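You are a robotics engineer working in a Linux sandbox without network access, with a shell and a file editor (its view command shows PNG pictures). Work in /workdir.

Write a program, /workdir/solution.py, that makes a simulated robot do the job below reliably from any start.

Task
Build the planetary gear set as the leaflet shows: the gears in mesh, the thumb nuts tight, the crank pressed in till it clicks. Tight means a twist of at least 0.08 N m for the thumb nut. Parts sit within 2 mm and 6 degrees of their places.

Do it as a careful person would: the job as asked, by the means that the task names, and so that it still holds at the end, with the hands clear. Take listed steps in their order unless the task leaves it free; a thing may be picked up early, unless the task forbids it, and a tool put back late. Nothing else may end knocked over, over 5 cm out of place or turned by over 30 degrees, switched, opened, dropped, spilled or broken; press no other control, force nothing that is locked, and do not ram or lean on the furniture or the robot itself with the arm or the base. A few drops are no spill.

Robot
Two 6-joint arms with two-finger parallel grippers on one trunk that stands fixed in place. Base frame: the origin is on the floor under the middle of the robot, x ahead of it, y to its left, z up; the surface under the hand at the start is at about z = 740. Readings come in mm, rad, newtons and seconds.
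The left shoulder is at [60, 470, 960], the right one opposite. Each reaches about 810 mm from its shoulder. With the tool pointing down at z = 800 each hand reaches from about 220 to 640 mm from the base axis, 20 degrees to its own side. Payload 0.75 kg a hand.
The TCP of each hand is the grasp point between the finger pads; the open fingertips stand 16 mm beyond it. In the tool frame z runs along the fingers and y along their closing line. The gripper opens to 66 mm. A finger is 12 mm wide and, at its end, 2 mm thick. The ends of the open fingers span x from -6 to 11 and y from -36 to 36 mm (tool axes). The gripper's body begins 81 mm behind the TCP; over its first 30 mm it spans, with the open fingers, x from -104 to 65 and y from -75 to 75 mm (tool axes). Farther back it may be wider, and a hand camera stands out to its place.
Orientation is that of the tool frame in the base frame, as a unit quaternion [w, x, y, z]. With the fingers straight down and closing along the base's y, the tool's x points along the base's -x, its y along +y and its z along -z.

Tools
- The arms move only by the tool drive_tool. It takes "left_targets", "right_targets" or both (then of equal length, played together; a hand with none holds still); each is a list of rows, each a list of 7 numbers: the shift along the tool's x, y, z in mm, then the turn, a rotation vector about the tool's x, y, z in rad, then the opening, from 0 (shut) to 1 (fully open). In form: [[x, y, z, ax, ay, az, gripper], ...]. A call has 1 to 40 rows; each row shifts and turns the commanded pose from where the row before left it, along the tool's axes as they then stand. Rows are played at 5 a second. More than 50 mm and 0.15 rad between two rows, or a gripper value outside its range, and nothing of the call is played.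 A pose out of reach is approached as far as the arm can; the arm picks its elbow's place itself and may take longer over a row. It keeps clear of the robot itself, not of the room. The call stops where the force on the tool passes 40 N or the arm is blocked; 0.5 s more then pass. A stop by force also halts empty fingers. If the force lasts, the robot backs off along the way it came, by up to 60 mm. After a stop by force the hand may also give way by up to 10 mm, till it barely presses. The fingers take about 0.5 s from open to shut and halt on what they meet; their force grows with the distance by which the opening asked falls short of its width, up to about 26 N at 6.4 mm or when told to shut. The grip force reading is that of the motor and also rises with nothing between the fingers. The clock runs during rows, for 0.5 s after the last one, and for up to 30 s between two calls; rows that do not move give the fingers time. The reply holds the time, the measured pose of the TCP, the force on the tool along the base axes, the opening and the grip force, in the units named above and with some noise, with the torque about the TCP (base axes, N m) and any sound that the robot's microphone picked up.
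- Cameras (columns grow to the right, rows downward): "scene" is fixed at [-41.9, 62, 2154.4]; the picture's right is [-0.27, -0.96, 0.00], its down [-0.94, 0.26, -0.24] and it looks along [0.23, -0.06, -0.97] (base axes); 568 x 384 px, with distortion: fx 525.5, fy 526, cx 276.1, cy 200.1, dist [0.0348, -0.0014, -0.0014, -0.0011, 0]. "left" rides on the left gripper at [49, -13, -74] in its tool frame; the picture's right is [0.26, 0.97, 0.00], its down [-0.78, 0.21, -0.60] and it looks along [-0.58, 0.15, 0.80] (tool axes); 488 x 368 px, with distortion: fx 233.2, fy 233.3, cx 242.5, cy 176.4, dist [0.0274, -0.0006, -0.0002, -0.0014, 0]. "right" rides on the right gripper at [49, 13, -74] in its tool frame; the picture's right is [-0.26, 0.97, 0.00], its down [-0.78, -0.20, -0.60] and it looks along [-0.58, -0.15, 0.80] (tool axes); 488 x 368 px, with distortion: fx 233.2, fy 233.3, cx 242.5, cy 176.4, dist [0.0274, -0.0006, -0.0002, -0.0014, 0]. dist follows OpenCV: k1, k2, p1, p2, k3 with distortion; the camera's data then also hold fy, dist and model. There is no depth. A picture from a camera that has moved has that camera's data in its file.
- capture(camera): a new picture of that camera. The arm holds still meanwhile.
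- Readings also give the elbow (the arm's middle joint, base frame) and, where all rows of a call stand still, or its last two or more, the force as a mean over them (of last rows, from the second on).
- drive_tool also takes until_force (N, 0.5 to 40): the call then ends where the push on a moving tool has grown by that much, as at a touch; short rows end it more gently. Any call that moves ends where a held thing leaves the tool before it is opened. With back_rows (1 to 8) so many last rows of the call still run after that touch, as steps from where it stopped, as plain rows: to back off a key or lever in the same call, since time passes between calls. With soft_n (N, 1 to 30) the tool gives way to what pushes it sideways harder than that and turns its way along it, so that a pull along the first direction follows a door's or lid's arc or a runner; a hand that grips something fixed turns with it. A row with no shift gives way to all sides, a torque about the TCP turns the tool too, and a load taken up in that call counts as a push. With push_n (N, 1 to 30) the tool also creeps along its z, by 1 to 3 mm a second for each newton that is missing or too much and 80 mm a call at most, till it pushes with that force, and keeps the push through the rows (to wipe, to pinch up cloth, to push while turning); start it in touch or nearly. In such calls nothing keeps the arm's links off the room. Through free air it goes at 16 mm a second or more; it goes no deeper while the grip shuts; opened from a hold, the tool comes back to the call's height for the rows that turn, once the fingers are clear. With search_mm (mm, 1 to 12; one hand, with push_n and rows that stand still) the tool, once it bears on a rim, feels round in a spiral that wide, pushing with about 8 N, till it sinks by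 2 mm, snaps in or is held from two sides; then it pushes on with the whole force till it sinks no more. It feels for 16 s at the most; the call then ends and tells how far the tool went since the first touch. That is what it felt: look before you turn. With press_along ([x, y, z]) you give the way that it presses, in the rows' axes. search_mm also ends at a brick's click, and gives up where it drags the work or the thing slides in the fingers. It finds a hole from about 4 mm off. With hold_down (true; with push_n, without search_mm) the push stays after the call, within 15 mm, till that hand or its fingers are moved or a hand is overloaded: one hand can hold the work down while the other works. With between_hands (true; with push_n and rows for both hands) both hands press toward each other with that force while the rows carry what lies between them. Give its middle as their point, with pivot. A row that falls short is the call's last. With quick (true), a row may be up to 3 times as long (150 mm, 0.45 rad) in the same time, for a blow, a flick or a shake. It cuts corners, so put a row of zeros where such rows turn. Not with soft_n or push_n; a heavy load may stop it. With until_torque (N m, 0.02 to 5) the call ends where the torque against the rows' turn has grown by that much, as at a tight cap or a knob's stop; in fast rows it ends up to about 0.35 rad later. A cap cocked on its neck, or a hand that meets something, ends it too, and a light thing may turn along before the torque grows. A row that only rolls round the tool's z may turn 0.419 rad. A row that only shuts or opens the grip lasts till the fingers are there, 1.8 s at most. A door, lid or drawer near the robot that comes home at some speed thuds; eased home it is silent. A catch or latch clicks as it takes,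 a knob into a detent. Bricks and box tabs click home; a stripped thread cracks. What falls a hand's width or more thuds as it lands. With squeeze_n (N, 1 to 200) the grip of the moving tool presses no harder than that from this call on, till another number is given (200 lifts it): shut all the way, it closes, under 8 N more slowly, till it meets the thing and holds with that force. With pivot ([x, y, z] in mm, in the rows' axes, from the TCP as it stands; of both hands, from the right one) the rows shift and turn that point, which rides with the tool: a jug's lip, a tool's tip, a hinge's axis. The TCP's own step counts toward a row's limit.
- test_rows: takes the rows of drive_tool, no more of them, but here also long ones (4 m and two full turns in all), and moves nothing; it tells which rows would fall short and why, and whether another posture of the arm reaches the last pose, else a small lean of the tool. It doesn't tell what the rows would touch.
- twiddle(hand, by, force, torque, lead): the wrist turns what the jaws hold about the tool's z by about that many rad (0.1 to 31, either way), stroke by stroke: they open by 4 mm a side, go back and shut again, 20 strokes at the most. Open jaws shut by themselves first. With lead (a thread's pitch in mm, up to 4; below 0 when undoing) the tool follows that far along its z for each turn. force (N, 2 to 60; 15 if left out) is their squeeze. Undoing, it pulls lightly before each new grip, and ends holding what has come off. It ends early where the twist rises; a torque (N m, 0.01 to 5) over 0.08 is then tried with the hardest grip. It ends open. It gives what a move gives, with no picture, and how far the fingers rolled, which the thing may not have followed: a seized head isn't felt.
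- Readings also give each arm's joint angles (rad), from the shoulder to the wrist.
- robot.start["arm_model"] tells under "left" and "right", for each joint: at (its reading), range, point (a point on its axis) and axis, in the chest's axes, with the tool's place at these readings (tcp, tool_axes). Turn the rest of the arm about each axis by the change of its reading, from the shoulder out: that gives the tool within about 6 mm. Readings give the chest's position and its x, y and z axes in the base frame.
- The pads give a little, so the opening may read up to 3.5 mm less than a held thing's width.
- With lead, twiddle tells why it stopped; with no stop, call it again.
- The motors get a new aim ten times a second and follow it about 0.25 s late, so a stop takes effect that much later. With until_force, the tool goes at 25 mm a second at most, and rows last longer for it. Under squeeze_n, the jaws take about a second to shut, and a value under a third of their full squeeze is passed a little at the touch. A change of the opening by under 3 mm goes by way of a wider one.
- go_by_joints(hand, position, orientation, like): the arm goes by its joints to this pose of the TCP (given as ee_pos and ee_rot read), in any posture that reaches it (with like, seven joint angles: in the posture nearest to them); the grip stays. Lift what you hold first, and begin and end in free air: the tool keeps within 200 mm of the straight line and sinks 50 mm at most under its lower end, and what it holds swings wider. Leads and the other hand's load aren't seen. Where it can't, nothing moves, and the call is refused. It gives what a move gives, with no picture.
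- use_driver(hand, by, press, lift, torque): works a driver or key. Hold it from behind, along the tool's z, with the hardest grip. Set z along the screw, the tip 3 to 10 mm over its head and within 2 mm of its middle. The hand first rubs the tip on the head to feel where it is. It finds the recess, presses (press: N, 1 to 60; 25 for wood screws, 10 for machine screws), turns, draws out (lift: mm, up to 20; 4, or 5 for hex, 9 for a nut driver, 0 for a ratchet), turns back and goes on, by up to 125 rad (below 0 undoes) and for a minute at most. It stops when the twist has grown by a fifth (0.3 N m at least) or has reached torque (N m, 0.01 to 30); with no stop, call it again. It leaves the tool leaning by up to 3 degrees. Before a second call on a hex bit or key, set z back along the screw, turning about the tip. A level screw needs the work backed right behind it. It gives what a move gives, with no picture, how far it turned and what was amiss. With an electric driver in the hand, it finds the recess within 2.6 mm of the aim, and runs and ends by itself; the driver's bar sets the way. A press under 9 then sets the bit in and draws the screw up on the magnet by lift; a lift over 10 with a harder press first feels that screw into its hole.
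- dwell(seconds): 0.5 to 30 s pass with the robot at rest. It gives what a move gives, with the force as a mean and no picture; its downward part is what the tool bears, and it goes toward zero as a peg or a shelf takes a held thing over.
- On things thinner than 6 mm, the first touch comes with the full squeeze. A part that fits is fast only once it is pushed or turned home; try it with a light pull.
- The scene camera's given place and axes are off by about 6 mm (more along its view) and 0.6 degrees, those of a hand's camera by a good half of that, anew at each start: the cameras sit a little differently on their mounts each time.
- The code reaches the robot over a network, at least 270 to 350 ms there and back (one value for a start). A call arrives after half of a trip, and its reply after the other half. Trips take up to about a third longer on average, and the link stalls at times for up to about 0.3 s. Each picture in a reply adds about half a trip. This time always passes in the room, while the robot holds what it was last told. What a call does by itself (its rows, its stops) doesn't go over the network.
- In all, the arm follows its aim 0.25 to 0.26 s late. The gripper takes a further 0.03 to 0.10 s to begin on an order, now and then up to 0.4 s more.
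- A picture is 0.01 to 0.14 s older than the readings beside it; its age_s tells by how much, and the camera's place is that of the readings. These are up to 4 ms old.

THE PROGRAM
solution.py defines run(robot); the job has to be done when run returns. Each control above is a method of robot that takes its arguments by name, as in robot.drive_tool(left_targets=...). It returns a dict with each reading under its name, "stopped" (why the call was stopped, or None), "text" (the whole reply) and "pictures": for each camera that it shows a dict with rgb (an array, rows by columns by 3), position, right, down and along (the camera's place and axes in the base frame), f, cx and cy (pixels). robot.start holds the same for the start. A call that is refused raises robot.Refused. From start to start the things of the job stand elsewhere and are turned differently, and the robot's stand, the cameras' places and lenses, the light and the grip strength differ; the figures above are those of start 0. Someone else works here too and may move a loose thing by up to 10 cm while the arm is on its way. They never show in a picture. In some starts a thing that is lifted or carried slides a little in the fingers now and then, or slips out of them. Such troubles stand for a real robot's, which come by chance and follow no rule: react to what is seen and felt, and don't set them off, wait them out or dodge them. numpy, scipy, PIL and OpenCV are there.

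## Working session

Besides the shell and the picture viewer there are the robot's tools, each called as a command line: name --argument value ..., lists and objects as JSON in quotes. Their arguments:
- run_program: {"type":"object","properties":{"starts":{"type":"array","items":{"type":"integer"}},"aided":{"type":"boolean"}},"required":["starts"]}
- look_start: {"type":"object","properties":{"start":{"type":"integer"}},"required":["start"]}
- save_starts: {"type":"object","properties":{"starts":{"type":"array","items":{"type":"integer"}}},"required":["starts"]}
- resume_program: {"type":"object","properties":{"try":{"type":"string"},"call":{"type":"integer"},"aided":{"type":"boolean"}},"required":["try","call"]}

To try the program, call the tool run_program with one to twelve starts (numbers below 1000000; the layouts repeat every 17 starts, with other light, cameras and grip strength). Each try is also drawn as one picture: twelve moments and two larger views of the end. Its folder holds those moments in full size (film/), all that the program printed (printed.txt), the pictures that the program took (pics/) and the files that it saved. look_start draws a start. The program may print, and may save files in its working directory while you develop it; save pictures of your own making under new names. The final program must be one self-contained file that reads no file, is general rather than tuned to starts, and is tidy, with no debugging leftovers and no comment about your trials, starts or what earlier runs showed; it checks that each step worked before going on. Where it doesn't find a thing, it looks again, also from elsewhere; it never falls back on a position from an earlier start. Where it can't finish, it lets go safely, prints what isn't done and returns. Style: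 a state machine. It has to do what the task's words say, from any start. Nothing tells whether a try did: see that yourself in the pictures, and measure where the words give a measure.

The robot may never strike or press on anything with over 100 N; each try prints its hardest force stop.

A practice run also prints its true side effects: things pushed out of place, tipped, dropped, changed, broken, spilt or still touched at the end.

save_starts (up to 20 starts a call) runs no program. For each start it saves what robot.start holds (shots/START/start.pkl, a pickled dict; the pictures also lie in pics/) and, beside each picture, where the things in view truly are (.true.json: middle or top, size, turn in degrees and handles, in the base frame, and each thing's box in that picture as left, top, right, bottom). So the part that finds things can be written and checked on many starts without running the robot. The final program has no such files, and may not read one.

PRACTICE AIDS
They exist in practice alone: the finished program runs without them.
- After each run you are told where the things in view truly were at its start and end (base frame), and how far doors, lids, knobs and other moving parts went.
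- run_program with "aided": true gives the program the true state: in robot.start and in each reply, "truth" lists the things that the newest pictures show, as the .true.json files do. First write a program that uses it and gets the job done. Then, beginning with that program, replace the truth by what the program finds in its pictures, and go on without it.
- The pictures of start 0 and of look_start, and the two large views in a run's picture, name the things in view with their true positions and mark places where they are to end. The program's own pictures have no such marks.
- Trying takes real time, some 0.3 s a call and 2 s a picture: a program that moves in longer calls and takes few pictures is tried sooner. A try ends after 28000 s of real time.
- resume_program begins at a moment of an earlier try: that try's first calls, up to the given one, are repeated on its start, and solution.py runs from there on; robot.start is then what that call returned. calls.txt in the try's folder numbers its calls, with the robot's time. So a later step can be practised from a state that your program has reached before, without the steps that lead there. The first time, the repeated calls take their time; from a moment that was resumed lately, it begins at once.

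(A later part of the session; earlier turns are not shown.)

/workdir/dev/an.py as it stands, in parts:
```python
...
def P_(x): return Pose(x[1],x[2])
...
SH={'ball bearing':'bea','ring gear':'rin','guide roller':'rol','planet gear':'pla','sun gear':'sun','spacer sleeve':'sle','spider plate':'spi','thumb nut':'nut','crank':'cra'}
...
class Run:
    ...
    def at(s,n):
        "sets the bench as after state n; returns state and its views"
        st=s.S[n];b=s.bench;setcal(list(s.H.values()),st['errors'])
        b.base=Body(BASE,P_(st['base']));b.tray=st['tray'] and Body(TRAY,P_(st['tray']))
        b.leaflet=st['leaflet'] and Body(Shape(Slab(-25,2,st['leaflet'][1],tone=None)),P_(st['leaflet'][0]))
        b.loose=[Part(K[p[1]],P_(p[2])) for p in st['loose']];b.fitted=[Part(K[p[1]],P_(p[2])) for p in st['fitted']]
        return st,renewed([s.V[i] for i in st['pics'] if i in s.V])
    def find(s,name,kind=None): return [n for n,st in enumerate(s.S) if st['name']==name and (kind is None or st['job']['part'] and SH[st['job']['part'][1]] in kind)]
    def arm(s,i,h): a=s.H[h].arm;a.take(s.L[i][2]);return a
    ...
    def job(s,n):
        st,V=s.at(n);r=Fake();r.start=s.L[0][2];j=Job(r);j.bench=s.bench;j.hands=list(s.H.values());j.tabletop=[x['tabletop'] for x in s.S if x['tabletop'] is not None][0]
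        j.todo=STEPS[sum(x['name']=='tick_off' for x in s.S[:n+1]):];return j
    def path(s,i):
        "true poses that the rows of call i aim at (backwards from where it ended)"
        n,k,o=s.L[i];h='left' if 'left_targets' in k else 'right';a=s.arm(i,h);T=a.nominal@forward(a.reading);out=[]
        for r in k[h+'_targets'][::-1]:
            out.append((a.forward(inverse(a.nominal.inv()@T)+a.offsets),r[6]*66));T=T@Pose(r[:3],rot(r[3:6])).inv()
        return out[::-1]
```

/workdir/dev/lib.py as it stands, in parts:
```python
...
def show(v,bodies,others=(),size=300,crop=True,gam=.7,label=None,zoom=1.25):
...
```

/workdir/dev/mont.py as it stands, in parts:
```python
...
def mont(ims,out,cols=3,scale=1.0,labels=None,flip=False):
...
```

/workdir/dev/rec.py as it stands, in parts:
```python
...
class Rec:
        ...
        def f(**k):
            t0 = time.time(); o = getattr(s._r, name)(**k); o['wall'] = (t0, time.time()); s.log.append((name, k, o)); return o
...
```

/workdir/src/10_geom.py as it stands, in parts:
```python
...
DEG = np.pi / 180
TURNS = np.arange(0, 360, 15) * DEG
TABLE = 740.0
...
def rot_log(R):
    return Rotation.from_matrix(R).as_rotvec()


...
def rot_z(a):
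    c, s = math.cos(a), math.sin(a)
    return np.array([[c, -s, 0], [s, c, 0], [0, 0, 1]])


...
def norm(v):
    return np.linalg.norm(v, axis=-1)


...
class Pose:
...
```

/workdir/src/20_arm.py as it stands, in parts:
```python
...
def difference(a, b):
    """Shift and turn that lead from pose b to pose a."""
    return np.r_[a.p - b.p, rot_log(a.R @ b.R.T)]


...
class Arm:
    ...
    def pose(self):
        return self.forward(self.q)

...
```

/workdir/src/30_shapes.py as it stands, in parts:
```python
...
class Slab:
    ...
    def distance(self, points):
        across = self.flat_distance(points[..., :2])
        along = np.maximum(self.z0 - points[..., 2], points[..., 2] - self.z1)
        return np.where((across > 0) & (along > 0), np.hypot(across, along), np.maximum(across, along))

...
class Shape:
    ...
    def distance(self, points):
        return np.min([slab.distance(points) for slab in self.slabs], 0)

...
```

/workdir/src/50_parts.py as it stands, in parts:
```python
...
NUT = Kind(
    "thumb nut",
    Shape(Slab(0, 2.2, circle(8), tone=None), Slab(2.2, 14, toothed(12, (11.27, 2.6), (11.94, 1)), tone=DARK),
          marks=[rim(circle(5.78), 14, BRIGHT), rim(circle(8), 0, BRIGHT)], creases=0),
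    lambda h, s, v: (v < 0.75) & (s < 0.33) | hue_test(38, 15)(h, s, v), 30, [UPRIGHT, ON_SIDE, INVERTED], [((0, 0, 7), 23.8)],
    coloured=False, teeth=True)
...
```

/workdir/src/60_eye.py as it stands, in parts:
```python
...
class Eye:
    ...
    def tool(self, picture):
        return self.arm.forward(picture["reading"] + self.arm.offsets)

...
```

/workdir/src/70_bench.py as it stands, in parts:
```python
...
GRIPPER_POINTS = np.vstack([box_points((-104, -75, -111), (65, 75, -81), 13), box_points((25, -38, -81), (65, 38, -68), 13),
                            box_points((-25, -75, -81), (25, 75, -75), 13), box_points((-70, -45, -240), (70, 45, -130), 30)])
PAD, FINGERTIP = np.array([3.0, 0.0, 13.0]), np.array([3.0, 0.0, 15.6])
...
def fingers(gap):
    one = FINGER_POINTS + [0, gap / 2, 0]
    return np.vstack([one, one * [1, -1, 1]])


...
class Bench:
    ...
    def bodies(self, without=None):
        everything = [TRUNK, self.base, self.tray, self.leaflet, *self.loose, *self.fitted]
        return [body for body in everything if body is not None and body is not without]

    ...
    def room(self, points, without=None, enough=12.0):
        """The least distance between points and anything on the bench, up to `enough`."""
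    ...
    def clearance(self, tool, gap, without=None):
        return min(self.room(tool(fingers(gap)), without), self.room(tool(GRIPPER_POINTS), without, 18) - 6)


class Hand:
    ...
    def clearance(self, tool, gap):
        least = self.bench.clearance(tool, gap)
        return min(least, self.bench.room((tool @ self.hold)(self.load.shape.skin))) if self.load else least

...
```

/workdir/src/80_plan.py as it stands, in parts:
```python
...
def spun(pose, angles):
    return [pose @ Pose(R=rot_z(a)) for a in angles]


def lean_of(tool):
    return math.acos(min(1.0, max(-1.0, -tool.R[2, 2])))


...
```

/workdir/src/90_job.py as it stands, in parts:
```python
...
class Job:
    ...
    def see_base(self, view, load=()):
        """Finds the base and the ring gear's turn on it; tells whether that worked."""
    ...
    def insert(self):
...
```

View /workdir/v/a.png

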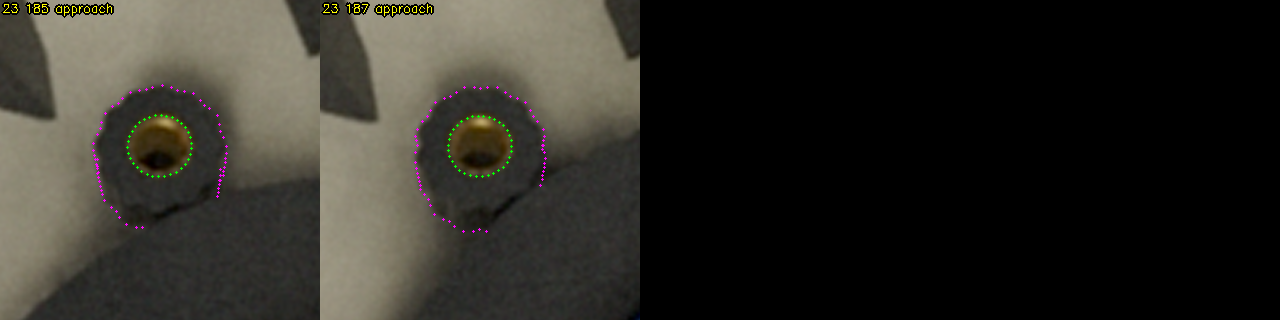

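```bash
cd /workdir && cat > /tmp/t1.py <<'E'
import sys; sys.path.insert(0,'dev')
from an import *
R=Run('028_start123')
for n in (183,184,185,186,187,188,200):
    st,V=R.at(n);j=st['job']
    print(n,st['name'],'base',R.bench.base.pose.p.round(1),'part',P_(j['part'][2]).p.round(1),[k for k in j])
    if st['name']=='grasp':
        for i in st['calls']:
            a=R.arm(i,j['hand']);o=R.L[i][2]
            print('   ',i,len(R.L[i][1].get('right_targets',[])),a.pose(PAD).round(1),'lean %.0f'%(lean_of(a.pose)/DEG),'gap',a.gap,o['right_ft_force'],o['stopped'],'clr %.1f'%R.bench.clearance(a.pose,a.gap,[p for p in R.bench.loose if p.kind is NUT][0]))
print(j['plan'] if 'plan' in j else None)
E
python /tmp/t1.py; sed -n 1,223p src/20_arm.py
```

```text
183 approach base [386.6 -38.2 740.1] part [336.3  42.8 741.7] ['robot', 'bench', 'hands', 'hand', 'calibration', 'tries', 'tabletop', 'base_goal', 'part', 'plan', 'target', 'slope', 'felt_home', 'nut_height', 't0']
184 choose base [386.6 -38.2 740.1] part [336.3  42.8 741.7] ['robot', 'bench', 'hands', 'hand', 'calibration', 'tries', 'tabletop', 'base_goal', 'part', 'plan', 'target', 'slope', 'felt_home', 'nut_height', 't0']
185 approach base [386.6 -38.2 740.1] part [336.5  41.5 741.7] ['robot', 'bench', 'hands', 'hand', 'calibration', 'tries', 'tabletop', 'base_goal', 'part', 'plan', 'target', 'slope', 'felt_home', 'nut_height', 't0']
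186 grasp base [386.6 -38.2 740.1] part [336.5  41.5 741.7] ['robot', 'bench', 'hands', 'hand', 'calibration', 'tries', 'tabletop', 'base_goal', 'part', 'plan', 'target', 'slope', 'felt_home', 'nut_height', 't0']
    1046 11 [337.5  36.8 757.7] lean 2 gap 34.5 [-10.1, -19.2, 13.3] None clr -0.6
    1047 1 [337.6  37.  757.7] lean 2 gap 34.2 [-8.4, -17.9, 12.9] None clr -0.6
    1048 1 [337.6  37.1 757.7] lean 2 gap 34.2 [-9.2, -16.3, 13.0] None clr -0.6
    1049 1 [337.6  37.1 757.7] lean 2 gap 34.5 [-8.3, -16.2, 11.5] None clr -0.6
    1050 1 [337.7  37.2 757.7] lean 2 gap 34.5 [-10.1, -17.1, 13.3] None clr -0.6
    1051 1 [337.8  37.3 757.7] lean 2 gap 34.2 [-9.3, -19.5, 14.1] None clr -0.6
    1052 1 [337.6  37.2 757.8] lean 2 gap 34.2 [-9.4, -20.5, 14.9] None clr -0.5
    1053 1 [337.7  37.2 757.8] lean 2 gap 34.2 [-9.7, -18.9, 14.1] None clr -0.5
    1054 1 [337.7  37.3 757.8] lean 2 gap 34.2 [-8.9, -17.3, 14.8] None clr -0.5
    1055 1 [337.7  37.3 757.8] lean 2 gap 34.2 [-7.9, -17.9, 13.5] None clr -0.5
    1056 1 [337.8  37.4 757.8] lean 2 gap 34.2 [-9.5, -16.9, 14.5] None clr -0.5
    1057 1 [337.8  37.4 757.8] lean 2 gap 34.2 [-9.2, -16.3, 13.7] None clr -0.5
    1058 1 [337.8  37.4 757.8] lean 2 gap 34.2 [-7.4, -15.8, 13.6] None clr -0.5
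    1059 1 [337.8  37.5 757.8] lean 2 gap 34.2 [-7.5, -15.1, 14.2] None clr -0.5
    1060 1 [337.8  37.6 757.8] lean 2 gap 34.5 [-2.7, -6.1, 14.9] None clr -0.5
    1061 1 [337.8  37.6 757.8] lean 2 gap 34.5 [-3.3, -7.1, 14.1] None clr -0.5
    1062 1 [337.8  37.6 757.8] lean 2 gap 34.5 [-3.3, -5.7, 13.4] None clr -0.5
187 approach base [386.6 -38.2 740.1] part [336.4  41.3 741.6] ['robot', 'bench', 'hands', 'hand', 'calibration', 'tries', 'tabletop', 'base_goal', 'part', 'plan', 'target', 'slope', 'felt_home', 'nut_height', 't0']
188 grasp base [386.6 -38.2 740.1] part [336.4  41.3 741.6] ['robot', 'bench', 'hands', 'hand', 'calibration', 'tries', 'tabletop', 'base_goal', 'part', 'plan', 'target', 'slope', 'felt_home', 'nut_height', 't0']
    1069 10 [338.1  39.  757.9] lean 2 gap 34.8 [-2.4, -5.2, 12.5] None clr -0.4
    1070 1 [338.3  39.1 757.8] lean 2 gap 34.5 [2.8, 4.6, 13.7] None clr -0.5
    1071 1 [338.3  39.1 757.8] lean 2 gap 34.5 [2.9, 3.0, 14.6] None clr -0.5
    1072 1 [338.2  39.1 757.8] lean 2 gap 34.5 [1.0, 1.1, 12.7] None clr -0.5
    1073 1 [338.3  39.2 757.8] lean 2 gap 34.8 [-3.0, -7.6, 12.7] None clr -0.5
    1074 1 [338.2  39.1 757.8] lean 3 gap 34.8 [-2.4, -5.8, 12.4] None clr -0.5
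    1075 1 [338.2  39.1 757.8] lean 3 gap 34.8 [-2.9, -3.8, 13.0] None clr -0.5
    1076 1 [338.3  39.1 757.8] lean 3 gap 34.8 [-1.8, -4.7, 13.0] None clr -0.5
    1077 1 [338.3  39.1 757.8] lean 3 gap 34.8 [-2.6, -4.2, 13.2] None clr -0.5
    1078 1 [338.3  39.1 757.8] lean 3 gap 34.8 [-3.4, -5.1, 12.6] None clr -0.5
    1079 1 [338.3  39.2 757.8] lean 3 gap 34.8 [-3.2, -4.9, 12.4] None clr -0.5
    1080 1 [338.3  39.2 757.8] lean 3 gap 34.8 [-3.5, -4.5, 12.7] None clr -0.5
    1081 1 [338.2  39.2 757.8] lean 3 gap 34.8 [-2.5, -4.8, 13.6] None clr -0.5
    1082 1 [338.2  39.3 757.9] lean 2 gap 34.8 [-3.9, -6.3, 13.0] None clr -0.4
    1083 1 [338.3  39.3 757.9] lean 2 gap 34.8 [-2.2, -5.9, 11.5] None clr -0.4
    1084 1 [338.3  39.3 757.9] lean 2 gap 34.8 [-2.2, -5.4, 12.0] None clr -0.4
    1085 1 [338.2  39.3 757.9] lean 2 gap 34.8 [-2.6, -5.2, 11.6] None clr -0.4
200 grasp base [386.6 -38.2 740.1] part [336.2  41.1 741.5] ['robot', 'bench', 'hands', 'hand', 'calibration', 'tries', 'tabletop', 'base_goal', 'part', 'plan', 'target', 'slope', 'felt_home', 'nut_height', 't0']
    1207 10 [336.5  38.7 758. ] lean 2 gap 34.2 [-3.5, -5.7, 17.0] None clr -0.5
    1208 1 [336.6  38.7 758. ] lean 2 gap 34.2 [-9.0, -13.1, 16.4] None clr -0.5
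    1209 1 [336.6  38.8 758. ] lean 2 gap 34.2 [-9.0, -17.8, 15.7] None clr -0.5
    1210 1 [336.6  38.8 758. ] lean 2 gap 34.2 [-8.0, -16.3, 16.5] None clr -0.5
    1211 1 [336.7  38.9 758. ] lean 2 gap 34.2 [-9.5, -17.5, 16.8] None clr -0.5
    1212 1 [336.7  38.9 758. ] lean 2 gap 34.2 [-9.9, -17.6, 16.9] None clr -0.5
    1213 1 [336.8  38.9 758.1] lean 2 gap 34.2 [-10.1, -16.4, 16.6] None clr -0.5
    1214 1 [336.8  39.  758.1] lean 2 gap 34.2 [-9.7, -16.4, 17.4] None clr -0.5
    1215 1 [336.8  39.  758.1] lean 2 gap 34.2 [-1.6, -0.2, 17.1] None clr -0.5
    1216 1 [336.8  39.  758.1] lean 2 gap 34.2 [-1.2, -0.8, 16.6] None clr -0.5
    1217 1 [336.8  39.  758.1] lean 2 gap 34.2 [-1.1, -1.5, 15.9] None clr -0.5
    1218 1 [336.8  39.1 758. ] lean 2 gap 34.2 [-0.1, -1.1, 15.8] None clr -0.4
    1219 1 [336.8  39.1 758. ] lean 2 gap 34.5 [-0.4, -1.8, 16.5] None clr -0.4
    1220 1 [336.8  39.1 758. ] lean 2 gap 34.5 [-1.1, -2.1, 15.7] None clr -0.4
    1221 1 [336.8  39.1 758. ] lean 2 gap 34.5 [-1.7, -2.3, 15.9] None clr -0.4
    1222 1 [336.8  39.1 758. ] lean 2 gap 34.5 [-1.2, -2.0, 16.2] None clr -0.4
    1223 1 [336.8  39.2 758. ] lean 2 gap 34.5 [-1.6, -3.8, 15.8] None clr -0.3
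[np.float64(0.846458022224277), 'right', ('pose', array([336.28,  42.83, 741.7 ]), array([[ 0.91, -0.42, -0.04],
       [ 0.42,  0.91, -0.  ],
       [ 0.04, -0.02,  1.  ]])), ('pose', array([ 0.,  0., 20.]), array([[-0., -1.,  0.],
       [-1.,  0.,  0.],
       [ 0.,  0., -1.]])), 23.8, 35.8]


# ---------------------------------------------------------------- arm

SIGNS = {"left": np.array([-1, 1, 1, -1, 1, -1]), "right": np.ones(6)}
STIFFNESS = np.array([43, 265, 227, 78, 37, 10.4]) * 1000  # N mm per rad
LOWEST = np.array([-2.0, -1.7, 0.2, -1.5, 0.35, -2.85])
HIGHEST = np.array([2.0, 1.2, 3.0, 1.5, 2.1, 2.85])
FULL_GAP = 66.0
REACH = 592.0
STILL, SINKING = np.zeros(6), np.eye(6)[1]


class Interrupted(Exception):
    """A move ended before its last row."""


def from_quaternion(q):
    return Rotation.from_quat([q[1], q[2], q[3], q[0]]).as_matrix()


def to_quaternion(R):
    return np.roll(Rotation.from_matrix(R).as_quat(), 1).tolist()


def difference(a, b):
    """Shift and turn that lead from pose b to pose a."""
    return np.r_[a.p - b.p, rot_log(a.R @ b.R.T)]


def jacobian(q):
    here = forward(q)
    return np.array([difference(forward(q + step), here) for step in np.eye(6) * 1e-5]).T * 1e5


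class Arm:
    """One arm, driven in true poses: it allows for joint offsets, sag and friction."""

    def __init__(self, robot, side):
        self.robot, self.side = robot, side
        self.nominal = self.shoulder = Pose(SHOULDER[side])
        self.offsets = np.zeros(6)
        self.trim = np.zeros((2, 6))
        self.way = STILL
        self.opening = FULL_GAP
        self.clicked = False
        self.balks = []  # joint angles at which the arm would go no farther
        self.take(robot.start)
        self.guess_aim()

    def take(self, reply):
        side = self.side
        q = np.array(reply[side + "_joint angles"])[[0, 1, 3, 4, 5, 6]] * SIGNS[side]
        told = Pose(reply[side + "_ee_pos"] - SHOULDER[side], from_quaternion(reply[side + "_ee_rot"]))
        weight = 0.0007 / np.array([0.07, 0.07, 0.07, 0.001, 0.001, 0.001])
        J = jacobian(q) * weight[:, None]
        self.reading = q + np.linalg.solve(J.T @ J + np.eye(6), J.T @ (difference(told, forward(q)) * weight))
        self.gap = reply[side + "_finger_gap"]
        self.clicked |= "snap" in reply.get("text", "")
        self.reply = reply

    @property
    def q(self):
        return self.reading + self.offsets

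    @property
    def pose(self):
        return self.forward(self.q)

    def forward(self, q):
        return self.shoulder @ forward(q)

    def inverse(self, pose):
        return inverse(self.shoulder.inv() @ pose)

    def wrist(self, pose):
        return pose.p - HAND * pose.R[:, 2] - self.shoulder.p

    def strain(self, pose, reach=REACH):
        """How awkward a tool pose is; infinite where it cannot be taken."""
        span = norm(self.wrist(pose))
        if span > reach:
            return np.inf
        q = self.inverse(pose)
        if (q < LOWEST).any() or (q > HIGHEST).any():
            return np.inf
        balks = sum(np.abs(q - balk).max() < 0.3 for balk in self.balks)
        return max(0, span - 570) / 20 + 0.15 * q[5] ** 2 + 0.5 * q[3] ** 2 + 2 * max(0, 0.7 - q[4]) + 4 * balks

    def within_reach(self, pose):
        """The pose, drawn in and set more upright as far as that is needed to take it."""
        for _ in range(12):
            wrist = self.wrist(pose)
            spare = math.sqrt((REACH - 0.1) ** 2 - min(wrist[2], 500) ** 2) - norm(wrist[:2])
            nearer = pose.moved(polar(min(spare, 0), heading(wrist)))
            q = self.inverse(nearer)
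            if (q == np.clip(q, LOWEST, HIGHEST))[:5].all():
                break
            pose = pose.turned(rot(0.15 * np.cross(UP, pose.R[:, 2])), pose.p)
        return self.forward(np.clip(q, LOWEST, HIGHEST))

    def lead(self, q, way):
        """How far the aim has to be ahead of joints that move the given way (0: at rest)."""
        out = UPPER * math.sin(q[1] + CROOK) + FORE * math.sin(q[1] + q[2])
        sag = np.array([0, 0.0465 * out, 6.5, 0, 0, 0]) / 1000
        friction = np.array([4.5, 0.0285 * out, 9.3, 3.6, 2.7, 3.3]) / 1000
        return way * friction - sag + (1 + way) / 2 * self.trim[0] + (1 - way) / 2 * self.trim[1]

    @property
    def efforts(self):
        """The joints' torques, in N mm, beyond what holds up the arm."""
        wrench = np.r_[self.reply[self.side + "_ft_force"], 1000 * np.array(self.reply[self.side + "_ft_torque"])]
        return -jacobian(self.reading).T @ wrench

    def guess_aim(self):
        ahead = self.lead(self.q, STILL) + self.efforts / STIFFNESS * [0.4, 1, 1, 1, 1, 1]
        self.aim, self.aim_known = self.nominal @ forward(self.reading + ahead), False

    def synchronise(self):
        """Makes the robot's commanded pose known again. The hand must be in free air."""
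        aim = self.nominal @ forward(self.reading + self.lead(self.q, STILL))
        self.take(self.robot.go_by_joints(hand=self.side, position=aim.p.tolist(), orientation=to_quaternion(aim.R)))
        self.aim, self.aim_known = aim, True

    def row(self, shift, turn):
        """A row, rounded as the robot rounds it, by which the aim is moved on."""
        shift, turn = np.round(shift, 1), np.round(turn / DEG, 2) * DEG
        self.aim = self.aim @ Pose(shift, rot(turn))
        return [*shift.tolist(), *turn.tolist(), float(np.clip(self.opening / FULL_GAP, 0, 1))]

    def send(self, rows, **options):
        for first in range(0, len(rows), 40):
            self.take(self.robot.drive_tool(**{self.side + "_targets": rows[first:first + 40]}, **options))
            if self.reply["stopped"]:
                self.aim, self.aim_known = self.nominal @ forward(self.reading), False
                raise Interrupted(self.reply["stopped"])
            if "out of reach" in self.reply["text"]:
                self.balks.append(self.q)
                self.guess_aim()
                raise Interrupted("out of reach")

    def rows(self, steps):
        """The rows for steps of (true joint angles, way of each joint, gap)."""
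        rows = []
        for q, self.way, self.opening in steps:
            goal = self.nominal @ forward(q - self.offsets + self.lead(q, self.way))
            change = difference(goal, self.aim)
            for left in range(int(max(norm(change[:3]) / 49, norm(change[3:]) / 0.148)) + 1, 0, -1):
                step = self.aim.inv() @ self.aim.toward(goal, 1 / left)
                rows.append(self.row(step.p, rot_log(step.R)))
        return rows

    def play(self, steps):
        self.send(self.rows(steps))

    def roll(self, angle, **options):
        """Turns the hand alone till its joint is aimed at an angle."""
        turn = angle - self.offsets[5] - inverse(self.nominal.inv() @ self.aim)[5]
        count = int(abs(turn) / 0.4) + 1
        self.send([self.row(0 * UP, turn / count * UP) for _ in range(count)], **options)

    def follow(self, path, gap=None, gentle=False, learn=True, keep=0):
        """Goes along joint angles, one set a row, and eases into the last. The gap changes after `keep` rows."""
        gap = self.opening if gap is None else gap
        path = np.array([self.q, *path])
        last = path[-1] - path[-2]
        if np.abs(last).max() > 0.006:
            path = np.vstack([path[:-1], path[-1] - 0.35 * last, path[-1] - 0.08 * last, path[-1]])
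        if gentle and np.abs(path[1] - path[0]).max() > 0.012:
            path = np.vstack([path[0], path[0] + [[0.15], [0.5]] * (path[1] - path[0]), path[1:]])
        steps = []
        for k in range(1, len(path)):
            moving = np.ptp(path[max(0, k - 5):k + 2], axis=0) > 0.0005
            steps.append((path[k], np.sign(path[k] - path[k - 1]) * moving, gap if k > keep else self.opening))
        self.play([(path[0], 0.8 * steps[0][1], steps[0][2])] * gentle + steps)
        if learn and self.aim_known:
            miss = np.clip(path[-1] - self.q, -0.006, 0.006)
            self.trim += 0.15 * miss * [self.way > 0, self.way < 0]

    def line(self, start, goal, speed):
        change = difference(goal, start)
        count = int(max(norm(change[:3]) / (speed / 5), norm(change[3:]) / 0.13)) + 1
        return [self.inverse(start.toward(goal, (k + 1) / count)) for k in range(count)]

    def move(self, goal, speed=100, gap=None, learn=True):
        """Goes to a pose on a straight line, at `speed` mm a second."""
        self.follow(self.line(self.pose, goal, speed), gap, True, learn)

    def settle(self, goal, point, within=0.4, tries=16):
        """Nudges the arm till a point that rides with the tool is where it would be in the goal pose."""
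        wanted = self.inverse(goal)
        for attempt in range(tries):
            miss, off = goal(point) - self.pose(point), wanted - self.q
            if norm(miss[:2]) < within * (1 + attempt / 8) and abs(miss[2]) < 1 + attempt / 10 and np.abs(off).max() < 0.012 + attempt / 1000:
                return
            way = np.sign(off) * (np.abs(off) > 0.008) * [0, 0, 0, 1, 1, 1]
            q = np.where(way, wanted, np.r_[self.q[:3], wanted[3:] - np.clip(off[3:], -0.004, 0.004)])
            miss, outward = goal(point) - self.forward(q)(point), polar(1, q[0])
            change = np.linalg.solve(jacobian(q)[:3, :3], miss)
            change[0] *= abs(miss @ np.cross(UP, outward)) > 0.6 * within
            change[1:] *= abs(miss @ outward) > 0.6 * within or abs(miss[2]) > 0.8
            self.play([(q + np.r_[change, 0, 0, 0], way + np.r_[np.sign(change), 0, 0, 0], self.opening)])

    def rock(self, tool, point, size, twist):
        """Leans lightly on the load at a tool pose, while the wrist swings a point about and turns the load round it."""
        q = self.inverse(tool)
        swing, lean = np.linalg.inv(jacobian(q)[:2, 3:5]), -3 / jacobian(q)[2, 1]
        path = [q]
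        for k in range(1, 14):
            turned = self.inverse(tool.turned(rot_z(twist * math.sin(k * np.pi / 7)), tool(point)))
            path.append(turned + np.r_[0, 0, 0, swing @ polar(size, k)[:2], 0])
        path = np.array([*path, q]) + lean * SINKING
        self.play([(q, np.r_[0, 1, 0, np.sign(step[3:])], self.opening) for q, step in zip(path[1:], np.diff(path, axis=0))])

    def bend(self, force):
        """How far the joints' aim has to be set off for the tool to exert a force."""
        return jacobian(self.q)[:3].T @ force / STIFFNESS

    def grip(self, gap, weight=0.0):
        """Lets the joints go slack and moves the fingers. With a weight over 1 the arm then bears down."""
        self.play([(self.q, STILL, self.opening), (self.q, STILL, gap), (self.q, STILL, gap)])
        if weight:
            self.play([(self.q, weight * SINKING, gap)])
```

```bash
cd /workdir && cat > /tmp/t1.py <<'E'
import sys; sys.path.insert(0,'dev')
from an import *
R=Run('028_start123')
for n in (184,185,187,199):
    st,V=R.at(n);j=st['job'];b=R.bench
    part=[p for p in b.loose if p.kind is NUT][0]
    g=P_(j['plan'][3]);tool=part.pose@g
    print(n,'clr',b.clearance(tool,j['plan'][5],part),[round(b.clearance(p@g,35.8,part),1) for p in spun(part.pose,TURNS)],tool(PAD).round(1))
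    if V:
        J=R.job(n);p0=b.base.pose.p.copy();print('  see_base',J.see_base(V[-1]),(b.base.pose.p-p0).round(2),'clr',b.clearance(tool,j['plan'][5],part))
st,V=R.at(185)
mont([show(V[-1],[R.bench.base]+R.bench.loose,[],size=480,zoom=1)],'v/a.png',1) if 0 else None
E
python /tmp/t1.py; for s in 118 119 120 121 122 124 125; do python dev/brief.py 028_start$s; done
```

```text
184 clr 3.4099640775408067 [np.float64(3.4), np.float64(3.3), np.float64(-1.4), np.float64(-5.1), np.float64(-7.1), np.float64(-7.0), np.float64(-7.0), np.float64(-6.9), np.float64(-6.7), np.float64(-4.1), np.float64(-1.8), np.float64(1.9), np.float64(6.9), np.float64(6.6), np.float64(1.9), np.float64(-2.0), np.float64(-4.3), np.float64(-6.9), np.float64(-7.0), np.float64(-7.1), np.float64(-6.9), np.float64(-6.7), np.float64(-4.9), np.float64(-1.3)] [337.3  40.1 748.7]
185 clr -3.082564166750227 [np.float64(-3.1), np.float64(1.7), np.float64(2.8), np.float64(-2.1), np.float64(-6.1), np.float64(-7.1), np.float64(-7.1), np.float64(-7.1), np.float64(-6.9), np.float64(-6.7), np.float64(-5.6), np.float64(-3.4), np.float64(0.2), np.float64(5.7), np.float64(6.2), np.float64(1.4), np.float64(-2.8), np.float64(-5.1), np.float64(-7.1), np.float64(-7.1), np.float64(-7.1), np.float64(-7.0), np.float64(-6.8), np.float64(-6.4)] [336.7  38.6 748.7]
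  see_base True [-0.57  0.01 -0.19] clr -2.922676832338084
187 clr -3.1761069346836637 [np.float64(-3.2), np.float64(1.5), np.float64(2.3), np.float64(-2.3), np.float64(-6.3), np.float64(-7.3), np.float64(-7.2), np.float64(-7.2), np.float64(-7.1), np.float64(-6.9), np.float64(-5.7), np.float64(-3.5), np.float64(0.0), np.float64(5.3), np.float64(5.7), np.float64(0.9), np.float64(-3.0), np.float64(-5.4), np.float64(-7.2), np.float64(-7.2), np.float64(-7.2), np.float64(-7.1), np.float64(-6.9), np.float64(-6.6)] [336.7  38.3 748.6]
  see_base True [-0.4   0.41 -0.52] clr -2.848707023893084
199 clr -3.1761069346836637 [np.float64(-3.2), np.float64(1.5), np.float64(2.1), np.float64(-2.8), np.float64(-6.5), np.float64(-7.5), np.float64(-7.5), np.float64(-7.5), np.float64(-7.3), np.float64(-7.2), np.float64(-5.9), np.float64(-3.6), np.float64(0.0), np.float64(5.2), np.float64(5.4), np.float64(0.7), np.float64(-3.3), np.float64(-5.6), np.float64(-7.5), np.float64(-7.5), np.float64(-7.5), np.float64(-7.4), np.float64(-7.2), np.float64(-6.6)] [336.5  38.1 748.5]
  see_base True [-1.02  1.5  -0.43] clr -4.110085406984602
028_start118 cr> ro> pl> nu> SLIDE_BASE#28 bew1 be be be ri ro ro row1 plw1 pl pl suw1 sl sl slw1 sp nuw1 N7 nu N7 nu> nuw1 N7 cr> cr PRESS#223 FINISH#227 t1545 
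028_start119 SLIDE_BASE#4 bew1 be be be ri ro LOOK_AROUN#62 ro ro pl pl pl su sl sl sl sp nu N7 nu N7 nu> nu N7 cr> cr PRESS#202 FINISH#206 t1360 
028_start120 SLIDE_BASE#4 be be be be ri NUDGE#50 ro row1 ro pl pl plw1 su sl sl sl sp nuw1 N7 nu> nu N7 nu> nuw1 N7 cr> cr PRESS#207 FINISH#211 t1473 
028_start121 ro> nu> nu> SLIDE_BASE#22 bew1 be bew1 be ri ro row4#83 ro pl pl pl su sl sl REcarry#155 SET_ASIDE#156 REcarry#157 sl> sl spw2#173 nu N7 nu> nuw1 N7 nu> nuw3+4#214 REcarry#215 nu N7 cr> cr PRESS#235 FINISH#239 t1604 
028_start122 be bew2#18 be be ri NUDGE#48 ro ro ro pl plw2#92 pl suw1 sl sl sl sp nu> nu N7 nu N7 nu> nu N7 cr> cr PRESS#205 FINISH#209 t1567 
028_start124 SLIDE_BASE#4 be be be be ri ro ro ro pl pl pl su sl sl sl sp nuw1 N7 LOOK_AROUN#162 nu N7 nu> nu N7 REcarry#193 LOOK_AROUN#194 REcarry#200 LOOK_AROUN#201 cr> cr PRESS#215 FINISH#219 t1513 
028_start125 SLIDE_BASE#4 be be be be ri NUDGE#50 ro ro ro pl pl pl su sl sl sl sp nu N7 nu> nu N7 nu> nu N7 cr PRESS#201 FINISH#205 t1444 
```

```bash
cd /workdir && cat > /tmp/t2.py <<'E'
import sys,glob; sys.path.insert(0,'dev')
from an import *
for run in sys.argv[1:]:
    run=os.path.basename(run)
    try: R=Run(run)
    except Exception as e: print(run,e);continue
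    o=[]
    for n in R.find('grasp'):
        st,V=R.at(n-1);j=st['job'];b=R.bench;T=P_(j['part'][2])
        part=min([p for p in b.loose if p.kind.name==j['part'][1]],key=lambda p:norm(p.pose.p-T.p))
        g=P_(j['plan'][3]);src=P_(j['plan'][2]);op=j['plan'][5]
        c0=b.clearance(src@g,op,part);c=b.clearance(T@g,op,part);turn=rot_log(src.R.T@T.R)
        c2=b.clearance(T@Pose(R=rot_z(-turn[2]))@g,op,part)
        nx=R.S[n+1]['name']
        if c<1.0 or nx!='carry': o.append('%s#%d %.1f>%.1f(%.1f,%.0f)%s'%(SH[j['part'][1]],n,c0,c,c2,turn[2]/DEG,'' if nx=='carry' else ' '+nx.upper()))
    print(run,*o,sep=' | ')
E
(OMP_NUM_THREADS=1 python /tmp/t2.py runs/028_* runs/024_* > /tmp/a.txt &  OMP_NUM_THREADS=1 python /tmp/t2.py runs/027_* runs/022_* > /tmp/b.txt; wait); cat /tmp/a.txt /tmp/b.txt; cat src/50_parts.py | sed -n 1,148p
```

```text
028_start118 | cra#213 2.0>-9.3(-9.1,0)
028_start119 | nut#176 3.8>-7.8(-0.7,15)
028_start120 | nut#165 4.8>-5.5(4.8,15)
028_start121
028_start122 | nut#184 6.4>-0.0(6.3,-15)
028_start123 | nut#186 3.4>-3.1(2.3,-16) APPROACH | nut#188 3.4>-3.2(1.9,-16) APPROACH | nut#190 3.4>-3.3(1.8,-16) APPROACH | nut#192 3.4>-3.3(1.9,-16) APPROACH | nut#194 3.4>-2.8(2.0,-16) APPROACH | nut#196 3.4>-3.4(1.7,-16) APPROACH | nut#198 3.4>-3.3(1.8,-16) APPROACH | nut#200 3.4>-3.2(1.5,-15) APPROACH
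028_start124 | cra#198 4.2>0.8(3.6,2)
028_start125
024_start71 | nut#189 6.4>0.1(6.3,-15)
024_start72 | nut#172 6.3>-0.2(6.3,17)
024_start75 | nut#165 6.3>0.8(6.3,16)
024_start76 | nut#181 5.2>-3.5(5.2,-14) | nut#186 6.4>-0.2(6.4,-14)
024_start77 | nut#174 6.4>0.3(6.3,14)
024_start78
024_start79
024_start80
027_start110 | pla#84 12.0>12.0(12.0,-0) LOOK_AROUND | spi#166 4.2>4.2(4.2,-108) CHOOSE
027_start111
027_start112
027_start113
027_start114 | cra#9 2.7>-0.5(2.0,-8) | nut#171 1.0>-6.0(1.0,-14)
027_start115 | nut#196 3.3>-0.0(3.2,-15)
027_start116
027_start117 | nut#192 6.2>0.2(4.6,-15)
022_start65 | sun#114 4.0>-18.3(4.6,-15) APPROACH | sun#117 4.0>-18.3(4.3,-15) APPROACH | sun#121 4.0>-18.3(4.2,-15) APPROACH | sun#123 4.0>-18.3(4.6,-15) APPROACH
022_start66 | sun#113 5.1>-13.0(4.0,-22) | sun#118 6.9>-6.8(6.6,15) | nut#173 0.8>-4.2(1.0,15) | nut#189 4.7>0.1(4.6,-15)
022_start67 | cra#222 2.0>-9.6(-10.0,-1)
022_start68 | nut#162 4.8>-1.6(5.2,-15) | cra#189 2.5>-2.7(1.3,2)
022_start69 | nut#168 3.3>-0.0(4.6,-15) | nut#188 3.3>-0.0(4.6,-14)
022_start70 | nut#184 4.6>-2.5(4.6,-14)
022_start73
022_start74


# ---------------------------------------------------------------- the gear set

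STUDS = polar(30, np.arange(3) * 120 * DEG)
PINS = polar(65.5, (60 + np.arange(3) * 120) * DEG)
CENTRE = np.zeros((1, 3))
STUD_TOP, PIN_TOP, PLATE_TOP = 70.7, 39.5, 16.0

BASE = Shape(
    Slab(0.3, PLATE_TOP, circle(81.85), tone=DARK),
    *[Slab(PLATE_TOP, STUD_TOP, circle(3.6, s), tone=None) for s in STUDS],
    *[Slab(58.5, 69.6, circle(4, s), tone=BRIGHT) for s in STUDS],
    *[Slab(PLATE_TOP, 38.5, circle(4, p), tone=None) for p in PINS],
    marks=[rim(circle(11.2), PLATE_TOP, DARK), *[rim(circle(6, s), 17.9, BRIGHT) for s in STUDS],
           *[rim(circle(3.87, p), 38.5, BRIGHT) for p in PINS]],
    creases=0)

TRAY_TOP, PEG_TOP = 6.0, 13.0
TRAY_PEGS = np.array([[-48.5, y, PEG_TOP] for y in (-67.5, -22.5, 22.5, 67.5)])
TRAY = Shape(
    Slab(0, TRAY_TOP, np.array([[-71.5, -89], [71.5, -89], [71.5, 89], [-71.5, 89]]), tone=DARK),
    *[Slab(TRAY_TOP, PEG_TOP, circle(3, peg), tone=None) for peg in TRAY_PEGS],
    *[Slab(TRAY_TOP, 11, circle(2, (0.5, y)), tone=None) for y in TRAY_PEGS[1:, 1]],
    Slab(TRAY_TOP, 18, circle(11, (0.5, -67.5)), tone=None),
    Slab(TRAY_TOP, 29, circle(11, (53, 40.5)), tone=None),
    Slab(TRAY_TOP, 52, circle(4, (53, -1.5)), tone=None),
    marks=[rim(circle(4.3, (0.5, -67.5)), 18, DARK), rim(circle(5.2, (53, 40.5)), 29, DARK)],
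    creases=0)


def hue_test(hue, width, saturation=0.33):
    return lambda h, s, v: (np.abs(wrap(h - hue, 360)) < width) & (s > saturation) & (s * v > 0.05)


Grip = namedtuple("Grip", "point width cost axes", defaults=[0, np.eye(3)])
END_TO_END = rot_y(np.pi / 2)
UPRIGHT, INVERTED, ON_SIDE = (0, 0, -1), (0, 0, 1), (0, 1, 0)


class Kind:
    """A sort of part. Its frame has z up, as assembled, and the origin under its axis.

    colour: test on hue, saturation and value, taken relative to the table
    period: the turn about z, in degrees, after which it looks the same (0: round)
    rests:  the directions in which gravity points when it lies still; the first `usual` ones are tried first
    grips:  each a point that the fingertips pinch, the width there, a cost and axes whose x is the closing line
    teeth:  whether its second slab has teeth, whose edges the `guide` shape leaves out
    """

    def __init__(self, name, shape, colour, period, rests, grips, coloured=True, usual=1, teeth=False):
        self.name, self.shape, self.colour, self.coloured = name, shape, colour, coloured
        self.guide = Shape(shape.slabs[0], shape.slabs[1].plain(), *shape.slabs[2:], marks=[shape.marks]) if teeth else shape
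        self.period, self.grips, self.usual = period * DEG, [Grip(*grip) for grip in grips], usual
        self.rests = [Rotation.align_vectors([-UP], [unit(down)])[0].as_matrix() for down in rests]
        if UPRIGHT in rests and len(rests) > 1:
            self.grips.append(Grip(shape.height / 2 * UP, shape.height, 3, END_TO_END))
        self.reversible = UPRIGHT in rests and INVERTED not in rests
        tilts = (12, 32) if self.reversible else (12, 32, 148) if UPRIGHT in rests else range(40, 141, 25)
        self.propped = [rot_x(a * DEG) @ rot_z(b * DEG) for a in tilts for b in np.arange(0, max(period, 1), 30)]

    def lying(self, spot, R):
        """Its pose when it lies turned by R with its middle over a spot."""
        middle = R @ self.shape.middle
        return Pose(spot - [middle[0], middle[1], (self.shape.skin @ R[2]).min()], R)

    def places(self, spot, R):
        return [self.lying(spot, rot_z(yaw) @ R) for yaw in TURNS]

    def equivalents(self, pose):
        """A pose and, for a part that lies on its side and is alike at both ends, the reverse of it."""
        return [pose] + [pose @ Pose(self.shape.height * UP, DOWN)] * (self.reversible and abs(float(pose.R[2, 2])) < 0.5)

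    def rest_like(self, pose):
        return max(self.rests, key=lambda R: R[2] @ pose.R[2])

    def poses(self, spot, unusual=False):
        """The ways in which it may lie at a spot."""
        for R in self.rests + self.propped if unusual else self.rests[:self.usual]:
            period = self.period if abs(R[2, 2]) > 0.99 else 2 * np.pi
            for yaw in np.linspace(0, period, max(4, round(period / (15 * DEG))) if period else 1, endpoint=False):
                yield self.lying(spot, rot_z(yaw) @ R)


BEARING = Kind(
    "ball bearing",
    Shape(Slab(0, 6.5, circle(11), circle(4), tone=None), creases=0,
          marks=[rim(circle(11), 6.6, COLOURED), rim(circle(8.96), 7, DARK), rim(circle(6), 6.6, BRIGHT)]),
    lambda h, s, v: s < 0.4, 0, [UPRIGHT, ON_SIDE], [((0, 0, 4), 22), ((0, 0, 5.6), 22, 1.2)], coloured=False)
RING = Kind(
    "ring gear",
    Shape(Slab(0, 13.8, circle(56.3), circle(50.8)), Slab(1.2, 12, circle(53), toothed(48, (50.8, 2), (47, 0.75)))),
    hue_test(224, 20), 7.5, [UPRIGHT], [((51.4, 0, 6), 9.3)], teeth=True)
ROLLER = Kind(
    "guide roller",
    Shape(Slab(0, 11.9, circle(9), circle(4.3)), Slab(11.9, 20.9, circle(13.55), circle(4.3))),
    hue_test(123, 35), 0, [UPRIGHT, ON_SIDE, INVERTED, (0, 1, -0.38)], [((0, 0, 16.3), 27)])
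PLANET = Kind(
    "planet gear",
    Shape(Slab(0, 1.55, circle(15), circle(11), tone=None),
          Slab(1.55, 11.6, toothed(18, (15.55, 1.02), (17.6, 1.4), (19.62, 0.48)), circle(11)),
          Slab(7.75, 23.1, circle(14), circle(7.14))),
    hue_test(50, 14), 20, [UPRIGHT, ON_SIDE, INVERTED, (0, 1, 0.48)], [((0, 0, 17.5), 28), ((0, 0, 19), 28, 1.2)], teeth=True)
SUN = Kind(
    "sun gear",
    Shape(Slab(0, 6, circle(3.9)), Slab(7.85, 17.5, toothed(12, (9.4, 1.07), (11.6, 1.33), (13.54, 0.41))),
          Slab(6, 35, circle(9)), Slab(35, 46.8, circle(9), circle(5.13))),
    hue_test(1, 13), 30, [UPRIGHT, (0, 1, 0.15), INVERTED], [((0, 0, 38), 18), ((0, 0, 42), 18, 1.2)], teeth=True)
SLEEVE = Kind(
    "spacer sleeve", Shape(Slab(0, 25.6, circle(6.5), circle(4.17)), marks=[rim(circle(4.17), 25.4, DARK)]),
    lambda h, s, v: (s < 0.25) & (v > 0.55), 0, [UPRIGHT, ON_SIDE], [((0, 0, 21.5), 13)], coloured=False)
SPIDER = Kind(
    "spider plate",
    Shape(Slab(0, 8.9, circle(18), circle(9.5)),
          *[Slab(0, 8.9, hull(circle(9, (30, 0)), [(12, 9), (12, -9)]) @ rot_z(-heading(s))[:2, :2], circle(4.4, s))
            for s in STUDS]),
    hue_test(25, 11), 120, [UPRIGHT], [((10.5, 0, 6), 57)])
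NUT = Kind(
    "thumb nut",
    Shape(Slab(0, 2.2, circle(8), tone=None), Slab(2.2, 14, toothed(12, (11.27, 2.6), (11.94, 1)), tone=DARK),
          marks=[rim(circle(5.78), 14, BRIGHT), rim(circle(8), 0, BRIGHT)], creases=0),
    lambda h, s, v: (v < 0.75) & (s < 0.33) | hue_test(38, 15)(h, s, v), 30, [UPRIGHT, ON_SIDE, INVERTED], [((0, 0, 7), 23.8)],
    coloured=False, teeth=True)
CRANK = Kind(
    "crank",
    Shape(Slab(0, 1.4, circle(3.3)), Slab(1.4, 12, circle(4.7)), Slab(12, 32, circle(7.8)),
          Slab(32, 42, hull(circle(10.9), circle(8, (42, 0)))),
          Slab(42, 60, circle(7, (42, 0))), Slab(60, 61.9, circle(5, (42, 0)))),
    hue_test(274, 25, 0.22), 360, [(0.09, 1, 0), (0.09, -1, 0), (-0.38, 0, 0.92), (0.56, 0, -0.83)],
    [((21, 0, 37), 10, 0.5, END_TO_END),
     *[(point, width, cost + bool(a), rot_z(a * DEG)) for point, width, cost in [((42, 0, 53), 14, 0), ((0, 0, 22), 15.6, 1.2)]
       for a in (0, -25, 25, 90)]], usual=4)

KINDS = [RING, PLANET, ROLLER, SUN, SPIDER, CRANK, NUT, BEARING, SLEEVE]

# The leaflet's steps, with the heights at which a part first meets its place, is let go and is home.
Step = namedtuple("Step", "kind site entry depth seat")
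STEPS = [Step(kind, site, *heights) for kind, sites, *heights in [
    (BEARING, STUDS, STUD_TOP, 18, 18),
    (BEARING, CENTRE, PLATE_TOP, 15.4, 11),
    (RING, CENTRE, 20, 17.7, 16.2),
    (ROLLER, PINS, PIN_TOP, 19.3, 19.3),
    (PLANET, STUDS, 30.5, 17.8, 17.8),
    (SUN, CENTRE, 25, 11.8, 11.8),
    (SLEEVE, STUDS, STUD_TOP, 25.5, 25),
    (SPIDER, CENTRE, STUD_TOP, 50.7, 50.7),
    (NUT, STUDS, STUD_TOP, 67, 59.7),
    (CRANK, CENTRE, 58.8, 49.3, 47.8)] for site in sites]
```

```bash
cd /workdir && cp -r src /tmp/src_bak6 && cat > /tmp/t1.py <<'E'
import sys; sys.path.insert(0,'dev')
from an import *
for run,n in [('028_start118',213),('022_start67',222),('022_start68',189),('028_start119',176),('027_start114',9)]:
    R=Run(run)
    st,V=R.at(n-1);j=st['job'];b=R.bench;T=P_(j['part'][2])
    part=min([p for p in b.loose if p.kind.name==j['part'][1]],key=lambda p:norm(p.pose.p-T.p))
    g=P_(j['plan'][3]);src=P_(j['plan'][2]);op=j['plan'][5];tool=T@g
    print(run,(difference(T,src)/[1,1,1,DEG,DEG,DEG]).round(1),'low part %.1f fingers %.1f body %.1f'%(T(part.shape.skin)[:,2].min()-TABLE,tool(fingers(op))[:,2].min()-TABLE,b.room(tool(GRIPPER_POINTS),part,18)-6),[round(x.distance(tool(fingers(op))).min(),1) for x in b.bodies(part)[:4]],T.p.round())
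E
python /tmp/t1.py; cat dev/ed.py; cat dev/build.sh; sed -n 1,80p dev/harness.py 2>/dev/null | head -80
```

```text
028_start118 [ 3.   4.1 -0.2 -4.2  4.   2.1] low part -0.0 fingers 12.7 body -9.3 [np.float64(170.0), np.float64(44.4), np.float64(118.1), np.float64(285.9)] [369. 171. 783.]
022_start67 [ 2.9  4.2  0.3 -4.5  4.3  3.3] low part 0.5 fingers 13.2 body -9.6 [np.float64(164.2), np.float64(42.4), np.float64(124.7), np.float64(288.1)] [363. 172. 783.]
022_start68 [ 0.3  1.1 -0.3  3.5  1.   0.1] low part -0.1 fingers 7.2 body -2.7 [np.float64(384.0), np.float64(257.0), np.float64(63.2), np.float64(48.7)] [575. 327. 752.]
028_start119 [ 2.4  0.8 -1.5  3.4 -6.4 14.6] low part -2.5 fingers 1.9 body -7.8 [np.float64(31.7), np.float64(64.8), np.float64(216.7), np.float64(339.3)] [247. -15. 738.]
027_start114 [-2.4  2.8 -4.8 -1.5 -9.6 -6. ] low part 4.0 fingers 16.0 body 12.0 [np.float64(163.9), np.float64(155.3), np.float64(8.6), np.float64(212.5)] [390. 189. 765.]
def sub(p,*pairs):
    import glob
    p=glob.glob('/workdir/src/'+p+'*')[0] if p[:2].isdigit() else p
    s=open(p).read()
    for a,b in zip(pairs[::2],pairs[1::2]):
        assert s.count(a)==1,(p,a,s.count(a));s=s.replace(a,b)
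    open(p,'w').write(s)
#!/bin/bash
# dev build; optional arg: file with a tweak() override
cd /workdir && cat src/*.py dev/rec.py dev/harness.py $1 > solution.py && python solution.py && wc -l solution.py


def _plain(x):
    if isinstance(x,Pose): return ('pose',x.p.copy(),x.R.copy())
    if isinstance(x,Part): return ('part',x.kind.name,_plain(x.pose))
    if isinstance(x,Fit): return ('fit',_plain(x.pose),x.quality,x.support)
    if isinstance(x,Hand): return x.side
    if isinstance(x,Kind): return x.name
    if isinstance(x,(list,tuple)): return [_plain(y) for y in x]
    if isinstance(x,(int,float,str,bool,np.generic,type(None))) or isinstance(x,np.ndarray) and x.size<200: return x
_ev=[]
def _spy(f,name):
    def g(*a,**k):
        o=f(*a,**k);_ev.append((name,_plain(o)));return o
    return g
_Fit=Fit.__init__
def _fit(s,view,body,*a,**k):
    _Fit(s,view,body,*a,**k)
    if isinstance(body.shape,Assembly): _ev.append(('base',_plain(s)))
    elif len(a)==5 or 'pivot' in k: _ev.append(('load',_plain(s)))
Fit.__init__=_fit;locate=_spy(locate,'locate');Arm.rock=_spy(Arm.rock,'rock')
for _n in 'lower','stroke','match_on_site','height': setattr(Job,_n,_spy(getattr(Job,_n),_n))
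class DevJob(Job):
    def enter(s,state):
        t0=time.process_time();s.robot.note('enter',state=state.__name__);del _ev[:];step=_plain(s.todo[:1])
        if max(h.arm.reply.get('time',0) for h in s.hands)>LIMIT[0] or time.time()-s.t0>LIMIT[1]: print('TIME UP');return
        try: return Job.enter(s,state)
        finally:
            b=s.bench;d={k:_plain(v) for k,v in vars(s).items() if k not in('views','todo','resting_places')}
            s.robot.note('state',state=state.__name__,cpu=time.process_time()-t0,job=d,step=step,relay=bool(s.resting_places),loose=_plain(b.loose),fitted=_plain(b.fitted),ev=_ev[-200:],
                base=b.base and _plain(b.base.pose),tray=b.tray and _plain(b.tray.pose),leaflet=b.leaflet and (_plain(b.leaflet.pose),b.leaflet.shape.slabs[0].loops[0]),errors=s.calibration.errors.copy(),hold=s.hand and _plain(s.hand.hold),
                tabletop=s.tabletop if state.__name__=='take_stock' else None)
LIMIT=[2400,6000]
def run(robot):
    r=Rec(robot);prepare(r)
    try:
        j=DevJob(r);j.t0=time.time();tweak(j,robot);j.run();after(j)
    except Exception as e: r.note("crash",text=traceback.format_exc());print("CRASH",repr(e)[:80])
    finally: r.save()
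def tweak(j,robot): pass
def prepare(r): pass
def after(j): pass
```

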